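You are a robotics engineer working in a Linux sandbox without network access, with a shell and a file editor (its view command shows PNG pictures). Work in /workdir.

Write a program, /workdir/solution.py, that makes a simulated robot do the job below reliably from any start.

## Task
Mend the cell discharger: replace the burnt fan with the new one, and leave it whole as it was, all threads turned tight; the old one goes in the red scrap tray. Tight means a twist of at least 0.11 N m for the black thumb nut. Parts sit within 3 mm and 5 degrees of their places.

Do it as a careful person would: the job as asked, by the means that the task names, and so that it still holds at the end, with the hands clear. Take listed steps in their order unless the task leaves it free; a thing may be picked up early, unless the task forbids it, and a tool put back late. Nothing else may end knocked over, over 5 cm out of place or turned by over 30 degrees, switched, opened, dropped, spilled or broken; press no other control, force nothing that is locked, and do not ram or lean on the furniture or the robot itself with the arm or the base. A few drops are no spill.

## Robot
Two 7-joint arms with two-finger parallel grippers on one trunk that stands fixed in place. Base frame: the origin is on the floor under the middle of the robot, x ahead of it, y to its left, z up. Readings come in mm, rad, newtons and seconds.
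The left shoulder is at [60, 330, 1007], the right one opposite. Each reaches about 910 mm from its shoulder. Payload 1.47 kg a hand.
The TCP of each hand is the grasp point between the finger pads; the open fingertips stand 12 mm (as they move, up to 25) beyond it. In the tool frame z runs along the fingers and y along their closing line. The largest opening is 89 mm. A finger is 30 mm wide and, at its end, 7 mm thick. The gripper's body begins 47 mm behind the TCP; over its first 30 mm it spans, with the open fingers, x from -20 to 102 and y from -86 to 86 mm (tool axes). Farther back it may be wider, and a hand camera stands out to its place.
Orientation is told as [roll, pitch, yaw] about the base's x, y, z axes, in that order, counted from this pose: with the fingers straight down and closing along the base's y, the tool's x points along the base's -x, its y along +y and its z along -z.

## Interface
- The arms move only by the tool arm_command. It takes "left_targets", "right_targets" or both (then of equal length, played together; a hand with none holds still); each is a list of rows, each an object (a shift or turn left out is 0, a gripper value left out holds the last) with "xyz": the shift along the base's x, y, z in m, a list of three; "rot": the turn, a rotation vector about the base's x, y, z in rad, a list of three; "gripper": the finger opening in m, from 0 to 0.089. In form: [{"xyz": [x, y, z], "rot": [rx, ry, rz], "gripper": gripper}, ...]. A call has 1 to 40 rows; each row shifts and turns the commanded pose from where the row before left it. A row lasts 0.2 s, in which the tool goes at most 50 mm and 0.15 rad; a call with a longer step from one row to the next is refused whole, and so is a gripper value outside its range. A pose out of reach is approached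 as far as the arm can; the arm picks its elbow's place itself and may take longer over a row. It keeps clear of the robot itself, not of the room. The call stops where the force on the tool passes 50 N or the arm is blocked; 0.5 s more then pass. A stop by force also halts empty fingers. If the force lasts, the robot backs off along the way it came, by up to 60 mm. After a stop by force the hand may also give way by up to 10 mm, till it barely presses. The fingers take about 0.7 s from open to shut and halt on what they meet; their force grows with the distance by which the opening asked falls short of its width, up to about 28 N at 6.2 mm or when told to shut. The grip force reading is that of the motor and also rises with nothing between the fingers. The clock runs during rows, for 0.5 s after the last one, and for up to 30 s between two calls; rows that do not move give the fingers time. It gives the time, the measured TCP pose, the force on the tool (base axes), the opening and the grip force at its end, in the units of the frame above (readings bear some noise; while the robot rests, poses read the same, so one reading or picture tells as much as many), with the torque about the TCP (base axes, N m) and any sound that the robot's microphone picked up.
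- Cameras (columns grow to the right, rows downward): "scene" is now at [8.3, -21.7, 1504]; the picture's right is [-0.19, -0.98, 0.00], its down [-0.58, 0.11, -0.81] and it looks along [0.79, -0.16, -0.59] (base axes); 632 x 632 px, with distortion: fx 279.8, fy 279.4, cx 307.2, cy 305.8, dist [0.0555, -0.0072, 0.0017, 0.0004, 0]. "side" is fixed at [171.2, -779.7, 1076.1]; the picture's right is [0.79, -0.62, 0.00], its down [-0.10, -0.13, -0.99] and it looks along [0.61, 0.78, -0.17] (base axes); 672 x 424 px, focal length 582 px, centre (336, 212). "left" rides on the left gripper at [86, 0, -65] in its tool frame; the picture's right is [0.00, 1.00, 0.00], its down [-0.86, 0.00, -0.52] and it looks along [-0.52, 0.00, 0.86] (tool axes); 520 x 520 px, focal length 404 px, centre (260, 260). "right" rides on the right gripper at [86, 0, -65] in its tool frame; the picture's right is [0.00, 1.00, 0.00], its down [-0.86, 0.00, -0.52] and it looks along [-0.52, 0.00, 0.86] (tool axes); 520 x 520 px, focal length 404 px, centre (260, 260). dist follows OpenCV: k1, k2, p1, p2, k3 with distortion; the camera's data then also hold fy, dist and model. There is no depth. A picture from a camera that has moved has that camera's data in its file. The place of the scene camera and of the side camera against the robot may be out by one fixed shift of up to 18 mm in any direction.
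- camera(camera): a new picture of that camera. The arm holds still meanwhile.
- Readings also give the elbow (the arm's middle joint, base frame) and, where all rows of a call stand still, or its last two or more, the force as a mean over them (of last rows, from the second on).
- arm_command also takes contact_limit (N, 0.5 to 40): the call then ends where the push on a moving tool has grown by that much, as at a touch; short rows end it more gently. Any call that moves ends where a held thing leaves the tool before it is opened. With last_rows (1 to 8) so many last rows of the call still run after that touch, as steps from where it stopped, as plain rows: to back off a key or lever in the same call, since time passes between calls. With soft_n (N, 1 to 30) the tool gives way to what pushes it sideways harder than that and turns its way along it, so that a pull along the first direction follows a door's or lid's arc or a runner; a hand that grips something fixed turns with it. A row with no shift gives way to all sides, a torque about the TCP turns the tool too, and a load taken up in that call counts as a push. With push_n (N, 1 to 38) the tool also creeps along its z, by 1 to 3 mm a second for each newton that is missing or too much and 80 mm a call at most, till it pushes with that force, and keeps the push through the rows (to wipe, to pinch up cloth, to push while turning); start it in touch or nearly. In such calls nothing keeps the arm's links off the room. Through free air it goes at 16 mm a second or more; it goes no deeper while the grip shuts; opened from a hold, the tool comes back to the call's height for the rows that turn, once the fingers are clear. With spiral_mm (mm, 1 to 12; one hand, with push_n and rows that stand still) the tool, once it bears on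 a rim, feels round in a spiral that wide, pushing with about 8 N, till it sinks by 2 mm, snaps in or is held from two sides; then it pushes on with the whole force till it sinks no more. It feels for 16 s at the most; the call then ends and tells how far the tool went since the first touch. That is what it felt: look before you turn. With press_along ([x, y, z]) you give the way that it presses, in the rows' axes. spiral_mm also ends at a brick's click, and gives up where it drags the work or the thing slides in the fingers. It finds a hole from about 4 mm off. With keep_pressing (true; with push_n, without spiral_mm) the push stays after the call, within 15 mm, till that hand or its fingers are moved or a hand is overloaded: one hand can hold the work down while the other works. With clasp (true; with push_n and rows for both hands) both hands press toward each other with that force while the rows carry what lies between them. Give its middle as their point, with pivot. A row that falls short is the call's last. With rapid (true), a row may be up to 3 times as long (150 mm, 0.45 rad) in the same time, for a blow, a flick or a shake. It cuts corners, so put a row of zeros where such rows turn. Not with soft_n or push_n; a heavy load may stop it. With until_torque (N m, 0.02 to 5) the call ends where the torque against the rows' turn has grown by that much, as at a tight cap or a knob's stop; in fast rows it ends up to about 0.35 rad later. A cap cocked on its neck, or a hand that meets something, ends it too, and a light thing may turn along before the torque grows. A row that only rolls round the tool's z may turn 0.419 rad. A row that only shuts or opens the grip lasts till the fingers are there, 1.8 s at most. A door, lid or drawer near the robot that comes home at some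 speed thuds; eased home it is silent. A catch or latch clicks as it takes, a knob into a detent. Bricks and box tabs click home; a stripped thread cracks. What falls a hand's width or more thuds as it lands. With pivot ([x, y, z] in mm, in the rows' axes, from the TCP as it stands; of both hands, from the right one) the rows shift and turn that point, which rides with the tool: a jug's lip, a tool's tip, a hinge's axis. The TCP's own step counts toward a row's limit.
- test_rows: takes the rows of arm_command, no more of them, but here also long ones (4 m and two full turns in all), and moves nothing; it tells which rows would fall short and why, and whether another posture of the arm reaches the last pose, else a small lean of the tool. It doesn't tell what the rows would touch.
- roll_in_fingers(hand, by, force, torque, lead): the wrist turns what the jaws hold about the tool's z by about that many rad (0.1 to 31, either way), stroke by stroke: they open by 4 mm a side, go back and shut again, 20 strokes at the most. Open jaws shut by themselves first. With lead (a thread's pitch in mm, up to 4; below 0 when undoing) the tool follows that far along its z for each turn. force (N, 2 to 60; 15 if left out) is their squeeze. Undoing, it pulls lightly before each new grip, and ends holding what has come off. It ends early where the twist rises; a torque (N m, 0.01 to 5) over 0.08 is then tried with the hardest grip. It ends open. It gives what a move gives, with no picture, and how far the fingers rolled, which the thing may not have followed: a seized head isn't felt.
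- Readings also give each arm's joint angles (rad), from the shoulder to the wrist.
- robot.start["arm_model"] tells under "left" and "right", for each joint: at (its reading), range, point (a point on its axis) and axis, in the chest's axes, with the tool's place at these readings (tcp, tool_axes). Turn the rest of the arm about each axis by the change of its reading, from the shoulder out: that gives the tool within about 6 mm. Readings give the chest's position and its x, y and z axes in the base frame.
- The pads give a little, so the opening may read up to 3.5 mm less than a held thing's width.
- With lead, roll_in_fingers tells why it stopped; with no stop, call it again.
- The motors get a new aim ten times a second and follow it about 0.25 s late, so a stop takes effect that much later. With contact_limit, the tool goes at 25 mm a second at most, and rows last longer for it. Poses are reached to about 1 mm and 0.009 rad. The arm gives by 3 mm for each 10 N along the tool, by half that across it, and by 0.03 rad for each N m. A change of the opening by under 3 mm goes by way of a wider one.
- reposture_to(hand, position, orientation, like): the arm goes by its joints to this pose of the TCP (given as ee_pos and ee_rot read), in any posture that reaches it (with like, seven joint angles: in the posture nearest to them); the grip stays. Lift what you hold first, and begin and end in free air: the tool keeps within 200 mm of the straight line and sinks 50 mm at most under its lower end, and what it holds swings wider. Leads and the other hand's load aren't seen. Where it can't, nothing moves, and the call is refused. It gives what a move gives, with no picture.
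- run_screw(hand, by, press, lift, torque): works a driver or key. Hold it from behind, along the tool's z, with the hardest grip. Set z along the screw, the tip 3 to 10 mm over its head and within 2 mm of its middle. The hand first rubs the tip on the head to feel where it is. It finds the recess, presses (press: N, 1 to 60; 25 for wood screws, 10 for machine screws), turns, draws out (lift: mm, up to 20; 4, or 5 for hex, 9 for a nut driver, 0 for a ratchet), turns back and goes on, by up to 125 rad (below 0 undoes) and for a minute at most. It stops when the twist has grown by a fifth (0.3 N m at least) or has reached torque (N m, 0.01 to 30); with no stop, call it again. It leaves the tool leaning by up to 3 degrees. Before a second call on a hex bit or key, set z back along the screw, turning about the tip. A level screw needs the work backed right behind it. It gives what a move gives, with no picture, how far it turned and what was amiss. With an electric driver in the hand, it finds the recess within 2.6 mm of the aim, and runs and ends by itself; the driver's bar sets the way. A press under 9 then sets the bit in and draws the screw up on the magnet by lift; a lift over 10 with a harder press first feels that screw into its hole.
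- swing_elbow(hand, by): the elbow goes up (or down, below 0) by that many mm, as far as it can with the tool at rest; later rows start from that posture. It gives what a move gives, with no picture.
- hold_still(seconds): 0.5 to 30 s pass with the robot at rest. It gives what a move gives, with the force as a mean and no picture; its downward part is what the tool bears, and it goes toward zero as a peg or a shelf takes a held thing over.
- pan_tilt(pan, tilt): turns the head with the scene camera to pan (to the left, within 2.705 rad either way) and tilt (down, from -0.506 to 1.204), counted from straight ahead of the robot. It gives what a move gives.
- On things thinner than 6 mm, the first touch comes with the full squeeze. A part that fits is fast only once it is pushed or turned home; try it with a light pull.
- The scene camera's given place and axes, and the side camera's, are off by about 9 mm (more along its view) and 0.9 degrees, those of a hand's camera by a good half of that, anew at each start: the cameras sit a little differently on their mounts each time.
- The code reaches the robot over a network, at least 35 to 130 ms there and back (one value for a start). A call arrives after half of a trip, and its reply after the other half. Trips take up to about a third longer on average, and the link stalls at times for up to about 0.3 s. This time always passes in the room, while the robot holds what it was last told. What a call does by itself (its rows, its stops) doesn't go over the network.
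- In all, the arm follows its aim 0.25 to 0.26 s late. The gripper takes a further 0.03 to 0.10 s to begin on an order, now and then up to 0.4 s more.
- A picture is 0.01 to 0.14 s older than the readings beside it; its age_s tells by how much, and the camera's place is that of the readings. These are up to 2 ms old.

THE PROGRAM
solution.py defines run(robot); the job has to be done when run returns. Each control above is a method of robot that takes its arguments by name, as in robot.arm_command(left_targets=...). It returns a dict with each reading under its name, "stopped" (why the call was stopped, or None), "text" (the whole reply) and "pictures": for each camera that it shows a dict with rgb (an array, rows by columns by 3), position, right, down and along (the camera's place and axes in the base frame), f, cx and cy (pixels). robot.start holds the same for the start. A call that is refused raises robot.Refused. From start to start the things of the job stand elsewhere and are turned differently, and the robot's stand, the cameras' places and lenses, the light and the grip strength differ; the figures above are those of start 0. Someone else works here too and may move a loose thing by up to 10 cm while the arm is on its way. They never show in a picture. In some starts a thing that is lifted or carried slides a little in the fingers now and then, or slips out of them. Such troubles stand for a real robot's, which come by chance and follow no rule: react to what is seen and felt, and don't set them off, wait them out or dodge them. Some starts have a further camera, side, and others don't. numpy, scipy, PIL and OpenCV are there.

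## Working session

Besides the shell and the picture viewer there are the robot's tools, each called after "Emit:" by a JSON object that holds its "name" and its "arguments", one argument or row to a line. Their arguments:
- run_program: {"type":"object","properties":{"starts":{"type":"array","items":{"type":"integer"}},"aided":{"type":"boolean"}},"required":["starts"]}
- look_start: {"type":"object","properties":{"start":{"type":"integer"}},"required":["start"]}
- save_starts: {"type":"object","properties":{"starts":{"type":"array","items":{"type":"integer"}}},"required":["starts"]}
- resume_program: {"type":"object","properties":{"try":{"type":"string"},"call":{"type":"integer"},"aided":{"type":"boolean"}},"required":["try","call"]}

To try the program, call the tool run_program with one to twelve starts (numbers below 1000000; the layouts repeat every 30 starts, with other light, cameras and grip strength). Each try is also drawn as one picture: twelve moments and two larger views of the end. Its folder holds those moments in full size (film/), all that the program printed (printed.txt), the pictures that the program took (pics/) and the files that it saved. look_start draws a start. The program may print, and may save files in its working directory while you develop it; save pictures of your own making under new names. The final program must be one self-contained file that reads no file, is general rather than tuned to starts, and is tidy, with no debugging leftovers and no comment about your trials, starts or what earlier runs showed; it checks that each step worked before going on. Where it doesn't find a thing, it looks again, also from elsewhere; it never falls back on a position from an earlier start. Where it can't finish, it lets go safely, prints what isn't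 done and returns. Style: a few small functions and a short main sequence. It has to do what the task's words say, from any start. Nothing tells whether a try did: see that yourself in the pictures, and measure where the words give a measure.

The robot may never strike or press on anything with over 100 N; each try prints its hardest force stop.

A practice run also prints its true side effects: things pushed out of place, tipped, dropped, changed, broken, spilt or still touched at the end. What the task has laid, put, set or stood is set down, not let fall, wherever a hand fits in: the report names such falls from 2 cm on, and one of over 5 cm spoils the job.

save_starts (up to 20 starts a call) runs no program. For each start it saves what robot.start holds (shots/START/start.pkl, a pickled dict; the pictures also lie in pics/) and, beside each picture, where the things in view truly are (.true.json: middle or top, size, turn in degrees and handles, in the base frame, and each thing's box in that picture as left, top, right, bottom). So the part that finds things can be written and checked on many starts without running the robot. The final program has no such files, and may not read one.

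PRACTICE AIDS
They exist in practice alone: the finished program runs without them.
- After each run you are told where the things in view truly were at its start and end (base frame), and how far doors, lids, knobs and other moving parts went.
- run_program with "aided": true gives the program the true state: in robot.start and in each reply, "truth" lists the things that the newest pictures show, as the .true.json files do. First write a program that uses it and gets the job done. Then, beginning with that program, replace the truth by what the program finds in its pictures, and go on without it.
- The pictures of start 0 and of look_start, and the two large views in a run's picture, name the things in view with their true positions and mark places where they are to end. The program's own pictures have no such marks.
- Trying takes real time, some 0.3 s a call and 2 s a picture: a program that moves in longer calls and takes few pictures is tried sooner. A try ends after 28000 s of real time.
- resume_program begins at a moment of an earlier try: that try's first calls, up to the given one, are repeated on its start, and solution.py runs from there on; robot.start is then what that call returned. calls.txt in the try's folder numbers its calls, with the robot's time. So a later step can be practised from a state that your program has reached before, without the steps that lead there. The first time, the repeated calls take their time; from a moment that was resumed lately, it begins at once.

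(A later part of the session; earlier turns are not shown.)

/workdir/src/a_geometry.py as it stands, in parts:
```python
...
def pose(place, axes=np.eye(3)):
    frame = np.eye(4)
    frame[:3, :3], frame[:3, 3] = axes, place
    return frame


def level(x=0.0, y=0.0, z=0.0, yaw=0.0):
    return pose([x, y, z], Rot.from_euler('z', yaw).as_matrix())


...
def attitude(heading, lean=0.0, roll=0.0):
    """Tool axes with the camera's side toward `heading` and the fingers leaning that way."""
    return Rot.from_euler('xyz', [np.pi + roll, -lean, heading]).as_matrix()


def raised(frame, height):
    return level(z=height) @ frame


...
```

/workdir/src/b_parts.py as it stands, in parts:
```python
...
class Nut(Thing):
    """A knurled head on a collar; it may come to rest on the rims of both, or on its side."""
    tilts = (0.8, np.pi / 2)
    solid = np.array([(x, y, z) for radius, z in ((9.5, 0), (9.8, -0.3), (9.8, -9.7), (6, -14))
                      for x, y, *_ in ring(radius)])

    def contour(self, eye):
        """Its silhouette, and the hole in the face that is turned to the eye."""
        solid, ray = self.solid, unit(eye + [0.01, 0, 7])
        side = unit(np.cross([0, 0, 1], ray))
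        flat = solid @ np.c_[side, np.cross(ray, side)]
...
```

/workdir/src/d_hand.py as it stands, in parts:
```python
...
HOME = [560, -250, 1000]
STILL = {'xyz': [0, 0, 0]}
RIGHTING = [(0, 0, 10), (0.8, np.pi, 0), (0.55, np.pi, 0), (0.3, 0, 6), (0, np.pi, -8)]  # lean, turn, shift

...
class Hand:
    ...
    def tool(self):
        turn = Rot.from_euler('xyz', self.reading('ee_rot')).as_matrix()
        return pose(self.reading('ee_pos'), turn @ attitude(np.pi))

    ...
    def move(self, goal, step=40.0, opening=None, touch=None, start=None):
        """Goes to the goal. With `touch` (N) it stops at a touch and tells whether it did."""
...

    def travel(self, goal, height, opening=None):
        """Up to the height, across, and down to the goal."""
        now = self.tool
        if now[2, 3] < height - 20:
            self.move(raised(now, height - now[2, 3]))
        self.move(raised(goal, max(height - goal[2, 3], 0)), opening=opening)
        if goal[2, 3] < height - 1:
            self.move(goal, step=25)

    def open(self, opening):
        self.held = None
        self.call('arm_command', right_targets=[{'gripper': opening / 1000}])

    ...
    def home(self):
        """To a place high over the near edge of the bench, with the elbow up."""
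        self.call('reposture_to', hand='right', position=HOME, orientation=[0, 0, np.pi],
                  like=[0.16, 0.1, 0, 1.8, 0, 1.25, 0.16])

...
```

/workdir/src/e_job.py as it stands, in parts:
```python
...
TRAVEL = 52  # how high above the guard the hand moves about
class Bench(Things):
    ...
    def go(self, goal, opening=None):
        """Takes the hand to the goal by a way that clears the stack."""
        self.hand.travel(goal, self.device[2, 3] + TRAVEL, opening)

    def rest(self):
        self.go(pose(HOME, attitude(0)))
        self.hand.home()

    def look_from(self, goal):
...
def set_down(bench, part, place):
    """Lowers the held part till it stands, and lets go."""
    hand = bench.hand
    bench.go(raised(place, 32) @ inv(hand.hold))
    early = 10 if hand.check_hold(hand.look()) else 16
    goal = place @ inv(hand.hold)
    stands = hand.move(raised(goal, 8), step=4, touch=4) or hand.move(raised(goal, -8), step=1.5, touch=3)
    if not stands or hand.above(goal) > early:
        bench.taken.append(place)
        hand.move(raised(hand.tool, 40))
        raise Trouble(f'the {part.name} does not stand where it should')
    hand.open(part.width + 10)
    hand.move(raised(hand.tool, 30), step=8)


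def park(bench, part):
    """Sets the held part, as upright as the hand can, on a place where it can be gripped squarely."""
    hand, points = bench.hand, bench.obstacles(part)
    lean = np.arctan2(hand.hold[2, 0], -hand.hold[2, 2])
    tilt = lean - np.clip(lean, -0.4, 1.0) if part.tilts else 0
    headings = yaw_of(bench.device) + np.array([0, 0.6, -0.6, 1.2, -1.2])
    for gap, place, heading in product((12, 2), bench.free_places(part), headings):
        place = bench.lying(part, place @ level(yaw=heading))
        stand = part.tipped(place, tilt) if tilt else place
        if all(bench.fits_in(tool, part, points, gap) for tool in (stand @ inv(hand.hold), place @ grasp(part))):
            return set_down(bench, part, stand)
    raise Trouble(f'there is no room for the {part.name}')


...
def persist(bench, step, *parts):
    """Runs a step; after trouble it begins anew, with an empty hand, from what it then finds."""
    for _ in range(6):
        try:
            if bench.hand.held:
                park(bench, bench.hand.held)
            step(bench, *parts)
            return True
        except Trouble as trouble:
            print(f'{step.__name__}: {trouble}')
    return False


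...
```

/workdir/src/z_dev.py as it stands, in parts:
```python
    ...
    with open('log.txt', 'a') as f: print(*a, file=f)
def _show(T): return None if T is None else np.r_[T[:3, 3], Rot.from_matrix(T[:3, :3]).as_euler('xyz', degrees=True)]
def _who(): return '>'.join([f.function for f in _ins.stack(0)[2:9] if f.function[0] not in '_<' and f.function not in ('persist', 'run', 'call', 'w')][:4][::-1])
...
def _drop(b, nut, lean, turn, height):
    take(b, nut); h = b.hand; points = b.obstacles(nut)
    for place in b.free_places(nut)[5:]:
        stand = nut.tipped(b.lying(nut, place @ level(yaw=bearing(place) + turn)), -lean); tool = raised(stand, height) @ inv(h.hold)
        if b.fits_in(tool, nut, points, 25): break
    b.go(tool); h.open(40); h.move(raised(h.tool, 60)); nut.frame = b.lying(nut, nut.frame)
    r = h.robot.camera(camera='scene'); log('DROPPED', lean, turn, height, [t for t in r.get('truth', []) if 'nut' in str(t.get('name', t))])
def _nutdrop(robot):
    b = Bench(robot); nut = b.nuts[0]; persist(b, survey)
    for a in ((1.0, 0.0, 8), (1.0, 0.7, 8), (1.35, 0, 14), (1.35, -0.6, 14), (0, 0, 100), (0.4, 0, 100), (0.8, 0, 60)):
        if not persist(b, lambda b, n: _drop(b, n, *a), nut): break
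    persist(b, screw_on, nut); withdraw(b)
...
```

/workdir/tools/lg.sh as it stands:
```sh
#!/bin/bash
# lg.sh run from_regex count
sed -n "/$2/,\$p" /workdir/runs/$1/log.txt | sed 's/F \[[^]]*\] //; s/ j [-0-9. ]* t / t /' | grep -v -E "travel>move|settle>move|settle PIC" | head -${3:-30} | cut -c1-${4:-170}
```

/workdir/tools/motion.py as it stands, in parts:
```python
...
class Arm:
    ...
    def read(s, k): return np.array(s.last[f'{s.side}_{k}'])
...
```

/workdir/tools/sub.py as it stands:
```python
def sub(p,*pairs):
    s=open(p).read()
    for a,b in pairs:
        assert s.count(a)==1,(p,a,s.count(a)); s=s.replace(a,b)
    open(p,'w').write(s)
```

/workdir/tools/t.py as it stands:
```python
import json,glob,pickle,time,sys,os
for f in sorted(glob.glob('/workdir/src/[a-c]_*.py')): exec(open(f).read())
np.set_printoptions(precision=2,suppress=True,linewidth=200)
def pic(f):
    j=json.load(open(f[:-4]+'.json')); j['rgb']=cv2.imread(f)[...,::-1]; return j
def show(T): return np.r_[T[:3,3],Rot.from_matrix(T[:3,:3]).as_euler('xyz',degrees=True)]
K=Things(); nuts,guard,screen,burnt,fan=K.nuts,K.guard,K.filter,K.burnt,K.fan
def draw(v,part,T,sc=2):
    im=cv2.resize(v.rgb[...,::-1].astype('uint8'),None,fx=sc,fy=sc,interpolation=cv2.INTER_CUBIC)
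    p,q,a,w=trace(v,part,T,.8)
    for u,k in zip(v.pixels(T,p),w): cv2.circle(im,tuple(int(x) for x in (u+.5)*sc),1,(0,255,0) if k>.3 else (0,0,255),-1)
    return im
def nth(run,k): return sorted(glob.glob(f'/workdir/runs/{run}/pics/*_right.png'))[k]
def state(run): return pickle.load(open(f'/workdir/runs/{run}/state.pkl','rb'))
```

Emit:
{"name": "run_program", "arguments": {
  "starts": [0,3],
  "aided": true
}}

```text
start 0: the program ran to its end; ended at 529 s after 117 calls; force stops 0; side effects: none; picture: runs/016_start0/film.png
truly, at the start (base frame, mm): cell discharger middle [678.0, -58.0, 798.0], turned -95.0 degrees; new fan middle [793.0, -269.0, 750.0], turned 75.0 degrees; dust filter middle [676.0, -83.0, 836.0], turned -95.0 degrees; fan guard middle [676.0, -83.0, 844.0], turned -95.0 degrees; black thumb nut middle [658.0, -61.0, 855.0], turned -95.0 degrees; black thumb nut middle [694.0, -104.0, 855.0], turned -95.0 degrees; burnt fan middle [676.0, -83.0, 822.0], turned -95.0 degrees; scrap top [703.0, 132.0, 744.0], turned -68.0 degrees; red scrap tray middle [703.0, 132.0, 754.0], turned -68.0 degrees
truly, at the end (base frame, mm): cell discharger middle [678.0, -58.0, 798.0], turned -95.0 degrees; new fan middle [793.0, -269.0, 750.0], turned 75.0 degrees; dust filter middle [676.0, -83.0, 836.0], turned -95.0 degrees; fan guard middle [676.0, -83.0, 844.0], turned -95.0 degrees; black thumb nut middle [658.0, -61.0, 855.0], turned -95.0 degrees; black thumb nut middle [825.0, -198.0, 749.0], turned -113.0 degrees; burnt fan middle [676.0, -83.0, 822.0], turned -95.0 degrees; scrap top [703.0, 132.0, 744.0], turned -68.0 degrees; discharger leaflet middle [949.0, -267.0, 873.0], turned -90.0 degrees
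<lambda>: the thumb nut left the fingers
<lambda>: the hand cannot get at the thumb nut
<lambda>: the hand cannot get at the thumb nut
<lambda>: the hand cannot get at the thumb nut
<lambda>: the hand cannot get at the thumb nut
<lambda>: the hand cannot get at the thumb nut
screw_on: the hand cannot get at the thumb nut
screw_on: the hand cannot get at the thumb nut
screw_on: the hand cannot get at the thumb nut
screw_on: the hand cannot get at the thumb nut
screw_on: the hand cannot get at the thumb nut
screw_on: the hand cannot get at the thumb nut

start 3: the program ran to its end; ended at 476 s after 151 calls; force stops 0; side effects: none; picture: runs/016_start3/film.png
truly, at the start (base frame, mm): cell discharger middle [691.0, -112.0, 798.0], turned -94.0 degrees; new fan middle [575.0, -117.0, 750.0], turned 26.0 degrees; dust filter middle [689.0, -136.0, 836.0], turned -94.0 degrees; fan guard middle [689.0, -136.0, 844.0], turned -94.0 degrees; black thumb nut middle [670.0, -115.0, 855.0], turned -94.0 degrees; black thumb nut middle [707.0, -158.0, 855.0], turned -94.0 degrees; burnt fan middle [689.0, -136.0, 822.0], turned -94.0 degrees; scrap top [685.0, 101.0, 744.0], turned -84.0 degrees; red scrap tray middle [685.0, 101.0, 754.0], turned -84.0 degrees
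truly, at the end (base frame, mm): cell discharger middle [691.0, -112.0, 798.0], turned -94.0 degrees; new fan middle [575.0, -117.0, 750.0], turned 26.0 degrees; dust filter middle [689.0, -137.0, 836.0], turned -94.0 degrees; fan guard middle [689.0, -137.0, 844.0], turned -94.0 degrees; black thumb nut middle [670.0, -115.0, 855.0], turned -94.0 degrees; black thumb nut middle [627.0, -261.0, 747.0], turned 164.0 degrees; burnt fan middle [689.0, -137.0, 822.0], turned -94.0 degrees; scrap top [685.0, 101.0, 744.0], turned -84.0 degrees; discharger leaflet middle [901.0, -319.0, 873.0], turned -90.0 degrees
solution.py:630: UserWarning: Gimbal lock detected. Setting third angle to zero since it is not possible to uniquely determine all angles.
  return best(((frame, share) for frame, share in fits if thing is self.tray or all(
solution.py:263: UserWarning: Gimbal lock detected. Setting third angle to zero since it is not possible to uniquely determine all angles.
  return best(plain + [(frame, share - 0.15) for frame, share in tilted], 0.3)
solution.py:761: UserWarning: Gimbal lock detected. Setting third angle to zero since it is not possible to uniquely determine all angles.
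  frame = best([fit(view, part, part.frame, reach=4)], 0.3)
<lambda>: the arm fell short
<lambda>: the arm fell short
<lambda>: the arm fell short
<lambda>: the arm fell short
<lambda>: the arm fell short
<lambda>: the arm fell short
screw_on: the arm fell short
screw_on: the arm fell short
screw_on: the arm fell short
screw_on: the arm fell short
screw_on: the arm fell short
screw_on: the arm fell short
rest: the arm fell short
rest: the arm fell short
rest: the arm fell short
rest: the arm fell short
rest: the arm fell short
rest: the arm fell short
```

```bash
cd /workdir && tools/lg.sh 016_start0 DROPPED 50 200; echo; tools/lg.sh 016_start3 DROPPED 100 200
```

```text
DROPPED 1.0 0.0 8 [{'name': 'black thumb nut', 'centre': [658.0, -61.0, 855.0], 'size': [20.0, 20.0, 14.0], 'yaw': -95.0, 'tilt': 0, 'foot_top_z': [848.0, 862.0]}, {'name': 'black thumb nut', 'centre'
==STEP <lambda> thumb nut
#46 find>search>look_down_on>look_from PIC16 [ 506.75 -224.8   919.42]
   FIT pick_up>find>search>seen [ 628.77 -199.83  754.14    0.      0.     12.93] s0.79 [0.61, 0.61, 0.54]
#49 take>pick_up>lift>close_in PIC17 [ 627.09 -199.87  790.51]
   FIT pick_up>lift>close_in>refit [ 628.66 -199.95  754.14    0.      0.    -76.8 ] s0.81 [0.73]
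#55 pick_up>lift>close_in>move contact_limit=4 [627.2, -200.5, 767.2] [0.003, -0.004, 1.798] o 33.8 t 286.5
#61 take>pick_up>lift>shut_on [628.0, -200.5, 767.4] [0.003, -0.004, 1.798] o 18.6 t 290.6
#62 take>pick_up>lift PIC24 [ 628.3  -200.37  767.31]
   FIT take>pick_up>lift [ 628.25 -200.13  754.14    0.      0.    -76.8 ] s0.81 []
#63 take>pick_up>lift>move [627.9, -199.7, 776.7] [0.003, -0.004, 1.798] o 18.6 t 292.7
#67 open [685.9, -223.8, 768.7] [-0.007, 1.0, -2.269] o 39.8 t 304.4
#68 move [687.6, -224.0, 828.0] [-0.007, 1.0, -2.269] o 39.8 t 305.9
DROPPED 1.0 0.7 8 [{'name': 'black thumb nut', 'centre': [658.0, -61.0, 855.0], 'size': [20.0, 20.0, 14.0], 'yaw': -95.0, 'tilt': 0, 'foot_top_z': [848.0, 862.0]}, {'name': 'black thumb nut', 'centre'
==STEP <lambda> thumb nut
#71 find>search>look_down_on>look_from PIC25 [ 584.04 -233.85  917.92]
   FIT pick_up>find>search>seen [ 702.54 -219.07  754.18   -0.     45.84 -101.8 ] s0.86 [0.83, 0.69, 0.66]
#74 take>pick_up>lift>close_in PIC26 [ 701.75 -223.47  788.53]
   FIT pick_up>lift>close_in>refit [ 702.56 -219.64  754.18    0.     45.84  -93.44] s0.57 [0.44]
#78 pick_up>lift>close_in>move contact_limit=4 [700.3, -225.7, 770.1] [-0.002, -0.002, 1.506] o 34.3 t 336.4
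#84 take>pick_up>lift>shut_on [701.6, -226.0, 767.3] [-0.002, -0.002, 1.506] o 18.3 t 340.5
#85 take>pick_up>lift PIC32 [ 702.02 -225.83  767.3 ]
   FIT take>pick_up>lift [ 702.84 -219.71  754.18    0.     45.84  -93.47] s0.31 []
#86 take>pick_up>lift>move [702.0, -225.4, 778.2] [-0.002, -0.002, 1.506] o 18.3 t 342.6
!!TROUBLE the thumb nut left the fingers
#89 find>search>look_down_on>look_from PIC33 [ 595.36 -235.54  916.54]
   FIT pick_up>find>search>seen [ 780.51 -248.56  754.14    0.      0.    -93.26] s0.38 [0.35, 0.35, 0.34]
#91 pick_up>find>search>look_from PIC34 [ 621.14 -158.13 1048.9 ]
   FIT pick_up>find>search>seen [ 829.8  -194.56  754.18    0.     45.84   33.75] s0.92 [0.92, 0.88, 0.8]
#93 find>search>look_down_on>look_from PIC35 [ 718.14 -213.97  917.67]
   FIT pick_up>find>search>seen [ 829.76 -194.58  754.18    0.     45.84   33.72] s0.83 [0.79, 0.61, 0.54]
!!TROUBLE the hand cannot get at the thumb nut
#95 find>search>look_down_on>look_from PIC36 [ 722.72 -213.74  918.78]
   FIT pick_up>find>search>seen [ 829.81 -194.47  754.18    0.     45.84   33.09] s0.82 [0.66, 0.54, 0.51]
!!TROUBLE the hand cannot get at the thumb nut
#97 find>search>look_down_on>look_from PIC37 [ 722.86 -212.86  918.06]
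   FIT pick_up>find>search>seen [ 829.78 -194.53  754.18    0.     45.84   32.24] s0.82 [0.76, 0.54, 0.51]
!!TROUBLE the hand cannot get at the thumb nut
#99 find>search>look_down_on>look_from PIC38 [ 721.84 -212.86  918.17]
   FIT pick_up>find>search>seen [ 829.71 -194.64  754.18    0.     45.84   33.52] s0.86 [0.79, 0.54, 0.54]
!!TROUBLE the hand cannot get at the thumb nut
#101 find>search>look_down_on>look_from PIC39 [ 721.59 -213.65  918.99]
   FIT pick_up>find>search>seen [ 829.61 -194.48  754.18   -0.     45.84   32.79] s0.85 [0.74, 0.6, 0.55]
!!TROUBLE the hand cannot get at the thumb nut
==STEP screw_on thumb nut
#103 find>search>look_down_on>look_from PIC40 [ 723.33 -214.15  918.37]
   FIT pick_up>find>search>seen [ 829.77 -194.65  754.18    0.     45.84   34.12] s0.83 [0.73, 0.51, 0.49]
!!TROUBLE the hand cannot get at the thumb nut
#105 find>search>look_down_on>look_from PIC41 [ 722.41 -213.87  918.28]
   FIT pick_up>find>search>seen [ 829.9  -194.69  754.18    0.     45.84   31.23] s0.85 [0.56, 0.55, 0.54]

DROPPED 1.0 0.0 8 [{'name': 'black thumb nut', 'centre': [670.0, -115.0, 855.0], 'size': [20.0, 20.0, 14.0], 'yaw': -94.0, 'tilt': 0, 'foot_top_z': [848.0, 862.0]}, {'name': 'black thumb nut', 'centre
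==STEP <lambda> thumb nut
#46 find>search>look_down_on>look_from PIC16 [ 475.96 -248.51  917.13]
   FIT pick_up>find>search>seen [ 607.15 -239.49  754.41    0.     45.84  -75.72] s0.91 [0.68, 0.54, 0.54]
#49 take>pick_up>lift>close_in PIC17 [ 609.06 -246.65  790.05]
   FIT pick_up>lift>close_in>refit [ 607.34 -240.13  754.41    0.     45.84  -75.81] s0.51 [0.41]
#53 pick_up>lift>close_in>move contact_limit=4 [609.3, -246.5, 767.9] [0.002, 0.002, 1.815] o 33.9 t 282.2
#57 take>pick_up>lift>shut_on [609.4, -245.6, 767.7] [0.002, 0.002, 1.815] o 18.5 t 284.4
#58 take>pick_up>lift PIC22 [ 609.17 -246.33  767.46]
   FIT take>pick_up>lift [ 607.37 -238.63  754.41   -0.     45.84  -73.3 ] s0.34 []
#59 take>pick_up>lift>move [609.5, -246.0, 777.7] [0.002, 0.002, 1.815] o 18.5 t 286.3
#63 take>park>set_down PIC23 [ 675.94 -268.62  801.05]
   FIT park>set_down>check_hold>refit [ 679.77 -265.89  792.18   -0.09    0.95   29.95] s0.51 [0.51, 0.51, 0.46]
   SLID thumb nut [ 0.87 -0.    5.91  0.05  0.65  0.  ]
#64 take>park>set_down>move contact_limit=4 [674.3, -269.8, 771.5] [-0.049, 0.817, -2.688] o 18.5 t 298.6
#65 take>park>set_down>move contact_limit=3 [674.0, -269.4, 768.6] [-0.049, 0.817, -2.688] o 18.5 t 300.1 stopped in row 5 (right hand): touch
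   ABOVE take>park>set_down 5.4
#66 take>park>set_down>open [673.9, -269.4, 768.5] [-0.049, 0.817, -2.688] o 29.8 t 301.0
#67 take>park>set_down>move [674.9, -269.1, 798.2] [-0.049, 0.817, -2.688] o 29.8 t 302.8
#70 find>search>look_down_on>look_from PIC24 [ 567.9  -278.49  917.99]
   FIT pick_up>find>search>seen [ 676.96 -266.28  754.38    0.      0.     29.93] s0.85 [0.54, 0.5, 0.44]
#73 take>pick_up>lift>close_in PIC25 [ 679.24 -266.56  789.28]
   FIT pick_up>lift>close_in>refit [ 676.85 -266.1   754.38    0.      0.     -4.57] s0.82 [0.72]
#77 pick_up>lift>close_in>move contact_limit=4 [675.5, -266.7, 767.9] [-0.002, -0.002, 3.061] o 34.0 t 331.3
#81 take>pick_up>lift>shut_on [677.4, -265.7, 769.2] [-0.002, -0.002, 3.061] o 19.6 t 333.7
#82 take>pick_up>lift PIC30 [ 677.98 -266.05  768.94]
   FIT take>pick_up>lift [ 676.49 -265.8   754.38    0.      0.     -4.57] s0.79 []
#83 take>pick_up>lift>move [675.9, -266.3, 778.2] [-0.002, -0.002, 3.061] o 19.6 t 335.6
#87 open [569.6, -219.1, 769.7] [0.002, 0.998, -2.21] o 39.7 t 345.3
#88 move [568.7, -219.4, 829.0] [0.002, 0.998, -2.21] o 39.7 t 346.6
DROPPED 1.0 0.7 8 [{'name': 'black thumb nut', 'centre': [670.0, -115.0, 855.0], 'size': [20.0, 20.0, 14.0], 'yaw': -94.0, 'tilt': 0, 'foot_top_z': [848.0, 862.0]}, {'name': 'black thumb nut', 'centre
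==STEP <lambda> thumb nut
#91 find>search>look_down_on>look_from PIC31 [ 470.37 -235.57  919.17]
   FIT pick_up>find>search>seen [ 591.71 -197.87  754.38    0.      0.     53.41] s0.78 [0.6, 0.57, 0.54]
#94 take>pick_up>lift>close_in PIC32 [ 590.41 -199.34  789.9 ]
   FIT pick_up>lift>close_in>refit [ 591.52 -198.03  754.38    0.      0.   -121.57] s0.79 [0.59]
#98 pick_up>lift>close_in>move contact_limit=4 [591.8, -197.9, 768.4] [-0.005, 0.004, 1.018] o 33.4 t 379.2
#100 take>pick_up>lift>shut_on [591.7, -197.9, 768.4] [-0.005, 0.004, 1.018] o 19.5 t 380.5
#101 take>pick_up>lift PIC36 [ 590.92 -198.1   767.95]
   FIT take>pick_up>lift [ 591.5  -197.69  754.38    0.      0.   -121.57] s0.69 []
#102 take>pick_up>lift>move [591.4, -197.8, 777.2] [-0.005, 0.004, 1.018] o 19.5 t 382.4
#106 open [560.0, -211.4, 769.8] [0.0, 1.347, -2.906] o 40.0 t 395.2
#107 move [559.4, -213.3, 829.9] [0.0, 1.347, -2.908] o 40.0 t 396.6
DROPPED 1.35 0 14 [{'name': 'black thumb nut', 'centre': [670.0, -115.0, 855.0], 'size': [20.0, 20.0, 14.0], 'yaw': -94.0, 'tilt': 0, 'foot_top_z': [848.0, 862.0]}, {'name': 'black thumb nut', 'centre
==STEP <lambda> thumb nut
#110 find>search>look_down_on>look_from PIC37 [ 464.77 -235.39  918.3 ]
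   FIT pick_up>find>search>seen [ 569.45 -206.46  750.15  165.24   90.      0.  ] s0.88 [0.56, 0.55, 0.52]
#113 take>pick_up>lift>close_in PIC38 [ 569.13 -204.15  794.48]
   FIT pick_up>lift>close_in>refit [ 569.1  -205.87  750.15   14.75  -90.      0.  ] s0.50 [0.39]
#117 pick_up>lift>close_in>move contact_limit=4 [569.8, -206.6, 771.3] [-0.005, 0.797, -2.893] o 34.3 t 423.2
#121 take>pick_up>lift>shut_on [568.9, -206.2, 771.0] [0.009, 0.794, -2.877] o 18.6 t 425.7
#122 take>pick_up>lift PIC43 [ 569.26 -205.73  771.13]
   FIT take>pick_up>lift [ 569.36 -206.81  750.15   15.66  -90.      0.  ] s0.57 []
#123 take>pick_up>lift>move [569.0, -205.7, 780.6] [0.009, 0.794, -2.877] o 18.6 t 427.8
!!TROUBLE the arm fell short
!!TROUBLE the arm fell short
!!TROUBLE the arm fell short
!!TROUBLE the arm fell short
!!TROUBLE the arm fell short
!!TROUBLE the arm fell short
==STEP screw_on thumb nut
!!TROUBLE the arm fell short
!!TROUBLE the arm fell short
!!TROUBLE the arm fell short
!!TROUBLE the arm fell short
!!TROUBLE the arm fell short
!!TROUBLE the arm fell short
==STEP rest
!!TROUBLE the arm fell short
!!TROUBLE the arm fell short
!!TROUBLE the arm fell short
!!TROUBLE the arm fell short
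!!TROUBLE the arm fell short
!!TROUBLE the arm fell short
#144 withdraw>move contact_limit=4 [627.8, -272.5, 771.1] [0.253, -0.295, 0.77] o 18.6 t 461.3 stopped in row 36 (right hand): touch
#145 withdraw>open [627.8, -272.1, 770.9] [0.253, -0.297, 0.771] o 87.5 t 462.6
==STEP rest
#148 withdraw>rest>home [560.1, -249.8, 1000.0] [0.0, 0.002, -3.14] o 87.5 t 476.4
```

```bash
cd /workdir && cat > /tmp/m1.py <<'EOF'
exec(open('tools/t.py').read())
ims=[]
for run,k in (('016_start0',26),('016_start0',32),('016_start3',22),('016_start3',23),('016_start3',38),('016_start3',43)):
    im=cv2.imread(nth(run,k))[130:430,110:410]; ims.append((255*(cv2.resize(im,None,fx=1.6,fy=1.6,interpolation=cv2.INTER_CUBIC)/255)**.6).astype('uint8'))
cv2.imwrite('v/a.png',np.vstack([np.hstack(ims[:3]),np.hstack(ims[3:])]))
EOF
python /tmp/m1.py; sed -n '/^#86/,/^#89/p' runs/016_start0/log.txt | cut -c1-330; sed -n '/^#123/,/^#128/p' runs/016_start3/log.txt | cut -c1-400; grep DROPPED runs/016_start3/log.txt | cut -c190-600
```

```text
#86 take>pick_up>lift>move [702.0, -225.4, 778.2] [-0.002, -0.002, 1.506] F [0.3, 1.7, -0.6] o 18.3 j 0.377 1.983 t 342.6
!!TROUBLE the thumb nut left the fingers
#87 set_down>go>travel>move [702.8, -224.9, 887.0] [-0.007, -0.002, 1.506] F [0.0, -0.7, -1.1] o 0.3 j 0.422 1.957 t 344.8 stopped in row 8 (right hand): the held thing left the tool; the commanded pose is now the measured one
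#88 look_from>go>travel>move [595.2, -236.0, 916.7] [0.003, 0.541, -2.968] F [0.3, 0.1, 0.8] o 88.1 j 0.86 0.195 t 349.3
#89 find>search>look_down_on>look_from PIC33 [ 595.36 -235.54  916.54]
#123 take>pick_up>lift>move [569.0, -205.7, 780.6] [0.009, 0.794, -2.877] F [0.0, 0.5, -0.6] o 18.6 j 2.073 1.026 t 427.8
#124 set_down>go>travel>move [568.6, -205.8, 899.9] [0.007, 0.797, -2.876] F [-0.2, -0.3, 0.3] o 18.6 j 1.731 1.159 t 430.0
#125 set_down>go>travel>move [619.2, -244.2, 900.7] [-0.391, 0.028, 2.506] F [-0.1, -0.1, -0.5] o 18.6 j 1.768 3.061 t 432.9 right hand out of reach, approached as far as the arm can: row 11 (row 11: joint 7 at its end (1 is at the shoulder); short by 4.0 mm and 0.07 rad)
!!TROUBLE the arm fell short
#126 set_down>go>travel>move [636.0, -260.4, 900.6] [0.278, 0.211, -0.798] F [0.1, -0.1, 0.3] o 18.6 j 2.018 0.592 t 438.2 right hand out of reach, approached as far as the arm can: row 24 (row 24: joint 6 at its end (1 is at the shoulder); short by 3.0 mm and 0.122 rad)
#127 set_down>go>travel>move [636.2, -263.0, 902.0] [0.339, 0.166, -0.613] F [-0.3, 0.4, -0.1] o 18.6 j 2.059 0.323 t 439.3 right hand out of reach, approached as far as the arm can: row 2 (row 2: joint 6 at its end (1 is at the shoulder); short by 2.0 mm and 0.07 rad)
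!!TROUBLE the arm fell short
#128 set_down>go>travel>move [635.6, -263.2, 902.1] [0.356, 0.129, -0.494] F [0.0, -0.5, -1.0] o 18.6 j 2.105 0.328 t 440.3 right hand out of reach, approached as far as the arm can: row 2 (row 2: joint 1, 6 at its end (1 is at the shoulder); short by 3.0 mm and 0.122 rad)
t', 'centre': [606.0, -235.0, 749.0], 'size': [20.0, 20.0, 14.0], 'yaw': 26.0, 'tilt': 50, 'foot_top_z': [734.0, 764.0]}]
t', 'centre': [592.0, -198.0, 747.0], 'size': [20.0, 20.0, 14.0], 'yaw': 157.0, 'tilt': 0, 'foot_top_z': [740.0, 754.0]}]
t', 'centre': [577.0, -205.0, 749.0], 'size': [20.0, 20.0, 14.0], 'yaw': -75.0, 'tilt': 90, 'foot_top_z': [736.0, 762.0]}]
```

View /workdir/v/a.png

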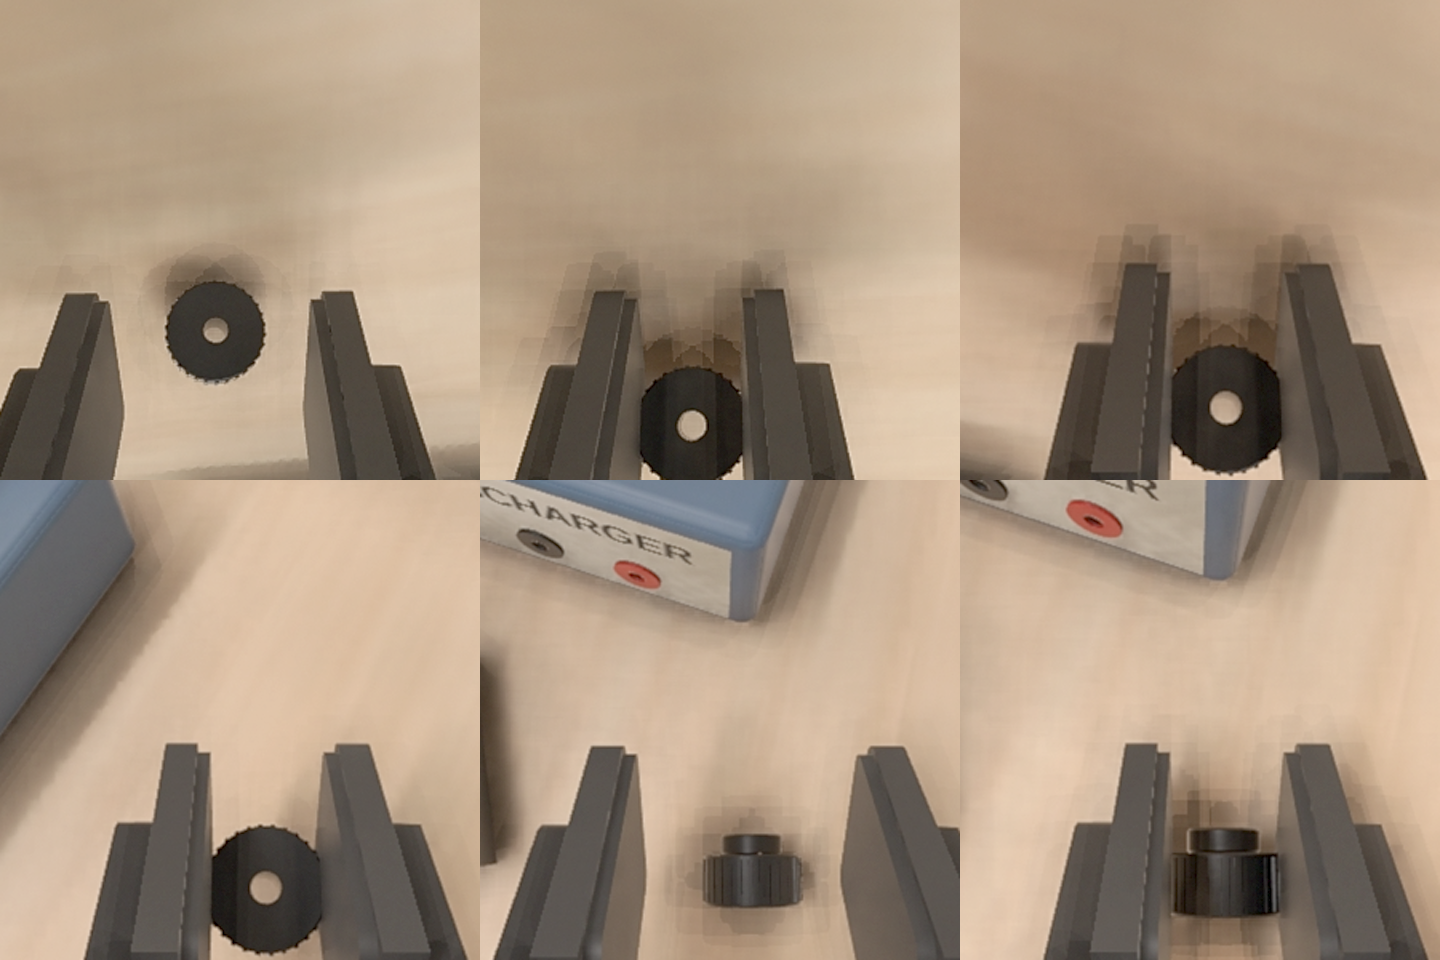

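```bash
cd /workdir && cat > /tmp/ed3.py <<'EOF'
import sys; sys.path.insert(0,'/workdir/tools')
from sub import sub
sub('/workdir/src/b_parts.py',("tilts = (0.8, np.pi / 2)","tilts = (0.85, np.pi / 2)"))
sub('/workdir/src/d_hand.py',
("RIGHTING = [(0, 0, 10), (0.8, np.pi, 0), (0.55, np.pi, 0), (0.3, 0, 6), (0, np.pi, -8)]  # lean, turn, shift",
"""RIGHTING = [(0, 0, 8), (0.8, np.pi, 0), (0.3, 0, 3), (0.55, np.pi, 0), (0.55, 0, 0), (0, np.pi, 0),
            (0.8, 0, 0)]  # lean, turn and forward shift of the grips for a fallen nut"""))
sub('/workdir/src/e_job.py',
("np.clip(lean, -0.4, 1.0)","np.clip(lean, -0.1, 0.9)"),
("hand.move(raised(goal, -8), step=1.5, touch=3)","hand.move(raised(goal, -12), step=1.5, touch=3)"),
("""        self.go(pose(HOME, attitude(0)))
        self.hand.home()
""","""        \"\"\"Takes the hand up and away, and the arm back to a posture with room in all its joints.\"\"\"
        self.go(self.hand.tool @ level(), rise_only=True)
        self.hand.home()
""") if 0 else
("""        self.go(pose(HOME, attitude(0)))
        self.hand.home()
""","""        self.hand.rise(self.device[2, 3] + TRAVEL)
        with suppress(Trouble):
            self.hand.move(pose(HOME, attitude(0)))
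        self.hand.home()
"""),
("""    for _ in range(6):
        try:
            if bench.hand.held:
""","""    for attempt in range(6):
        try:
            if attempt:
                bench.rest()
            if bench.hand.held:
"""))
sub('/workdir/src/d_hand.py',
('''    def travel(self, goal, height, opening=None):
        """Up to the height, across, and down to the goal."""
        now = self.tool
        if now[2, 3] < height - 20:
            self.move(raised(now, height - now[2, 3]))
''','''    def rise(self, height):
        if self.tool[2, 3] < height - 20:
            self.move(raised(self.tool, height - self.tool[2, 3]))

    def travel(self, goal, height, opening=None):
        """Up to the height, across, and down to the goal."""
        self.rise(height)
'''))
sub('/workdir/src/z_dev.py',("def _show(T):","import warnings; warnings.simplefilter('ignore')\ndef _show(T):"),
("((1.0, 0.0, 8), (1.0, 0.7, 8), (1.35, 0, 14), (1.35, -0.6, 14), (0, 0, 100), (0.4, 0, 100), (0.8, 0, 60))","((1.35, 0, 14), (1.35, -0.8, 14), (1.1, 0.0, 10), (0, 0, 100), (0.4, 0, 100), (0.8, 0, 60), (0, 0, 140))"),
("[t for t in r.get('truth', []) if 'nut' in str(t.get('name', t))]","[(t['centre'], t['tilt']) for t in r.get('truth', []) if 'nut' in t['name'] and t['centre'][2] < 850]"))
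EOF
python /tmp/ed3.py; tools/build.sh nutdrop
```

```text
987 solution.py
```

Emit:
{"name": "run_program", "arguments": {
  "starts": [3,8],
  "aided": true
}}

```text
start 3: the program ran to its end; ended at 1446 s after 452 calls; force stops 0; side effects: duster was pushed out of place; picture: runs/017_start3/film.png
truly, at the start (base frame, mm): cell discharger middle [691.0, -112.0, 798.0], turned -94.0 degrees; new fan middle [575.0, -117.0, 750.0], turned 26.0 degrees; dust filter middle [689.0, -136.0, 836.0], turned -94.0 degrees; fan guard middle [689.0, -136.0, 844.0], turned -94.0 degrees; black thumb nut middle [670.0, -115.0, 855.0], turned -94.0 degrees; black thumb nut middle [707.0, -158.0, 855.0], turned -94.0 degrees; burnt fan middle [689.0, -136.0, 822.0], turned -94.0 degrees; scrap top [685.0, 101.0, 744.0], turned -84.0 degrees; red scrap tray middle [685.0, 101.0, 754.0], turned -84.0 degrees
truly, at the end (base frame, mm): cell discharger middle [604.0, -8.0, 798.0], turned -138.0 degrees; new fan middle [527.0, -123.0, 750.0], turned 5.0 degrees; dust filter middle [584.0, -25.0, 836.0], turned -138.0 degrees; fan guard middle [585.0, -25.0, 844.0], turned -137.0 degrees; black thumb nut middle [587.0, 4.0, 855.0], turned -105.0 degrees; black thumb nut middle [569.0, -127.0, 749.0], turned -135.0 degrees; burnt fan middle [584.0, -25.0, 822.0], turned -138.0 degrees; scrap top [716.0, 335.0, 744.0], turned -150.0 degrees; discharger leaflet middle [901.0, -319.0, 873.0], turned -90.0 degrees
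<lambda>: the thumb nut left the fingers
<lambda>: the arm fell short
<lambda>: the arm fell short
<lambda>: the thumb nut is not to be seen
screw_on: the thumb nut is not to be seen
screw_on: the thumb nut left the fingers
screw_on: the hand cannot get at the thumb nut
screw_on: the hand cannot get at the thumb nut
screw_on: the hand cannot get at the thumb nut
screw_on: the hand cannot get at the thumb nut

start 8: the program ran to its end; ended at 2724 s after 523 calls; force stops 0; side effects: dc nut1 on the floor; picture: runs/017_start8/film.png
truly, at the start (base frame, mm): cell discharger middle [694.0, -87.0, 798.0], turned -106.0 degrees; new fan middle [566.0, -83.0, 750.0], turned 122.0 degrees; dust filter middle [687.0, -111.0, 836.0], turned -106.0 degrees; fan guard middle [687.0, -111.0, 844.0], turned -106.0 degrees; black thumb nut middle [674.0, -86.0, 855.0], turned -106.0 degrees; black thumb nut middle [701.0, -136.0, 855.0], turned -106.0 degrees; burnt fan middle [687.0, -111.0, 822.0], turned -106.0 degrees; scrap top [659.0, 105.0, 744.0], turned -72.0 degrees
truly, at the end (base frame, mm): cell discharger middle [682.0, -87.0, 798.0], turned -105.0 degrees; new fan middle [566.0, -83.0, 750.0], turned 122.0 degrees; dust filter middle [675.0, -111.0, 836.0], turned -105.0 degrees; fan guard middle [675.0, -111.0, 844.0], turned -105.0 degrees; black thumb nut middle [661.0, -87.0, 855.0], turned -109.0 degrees; black thumb nut middle [268.0, 649.0, 9.0], turned 74.0 degrees; burnt fan middle [675.0, -111.0, 822.0], turned -105.0 degrees; scrap top [659.0, 105.0, 744.0], turned -72.0 degrees; discharger leaflet middle [899.0, -317.0, 873.0], turned -90.0 degrees; red scrap tray middle [659.0, 105.0, 754.0], turned -72.0 degrees
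<lambda>: the thumb nut is no longer there
<lambda>: the thumb nut is not to be seen
<lambda>: the thumb nut is not to be seen
<lambda>: the thumb nut is not to be seen
<lambda>: the thumb nut is not to be seen
<lambda>: the thumb nut is not to be seen
<lambda>: the thumb nut is not to be seen
screw_on: the thumb nut left the fingers
screw_on: the thumb nut is not to be seen
screw_on: the thumb nut is not to be seen
screw_on: the thumb nut is not to be seen
screw_on: the thumb nut is not to be seen
screw_on: the thumb nut is not to be seen
```

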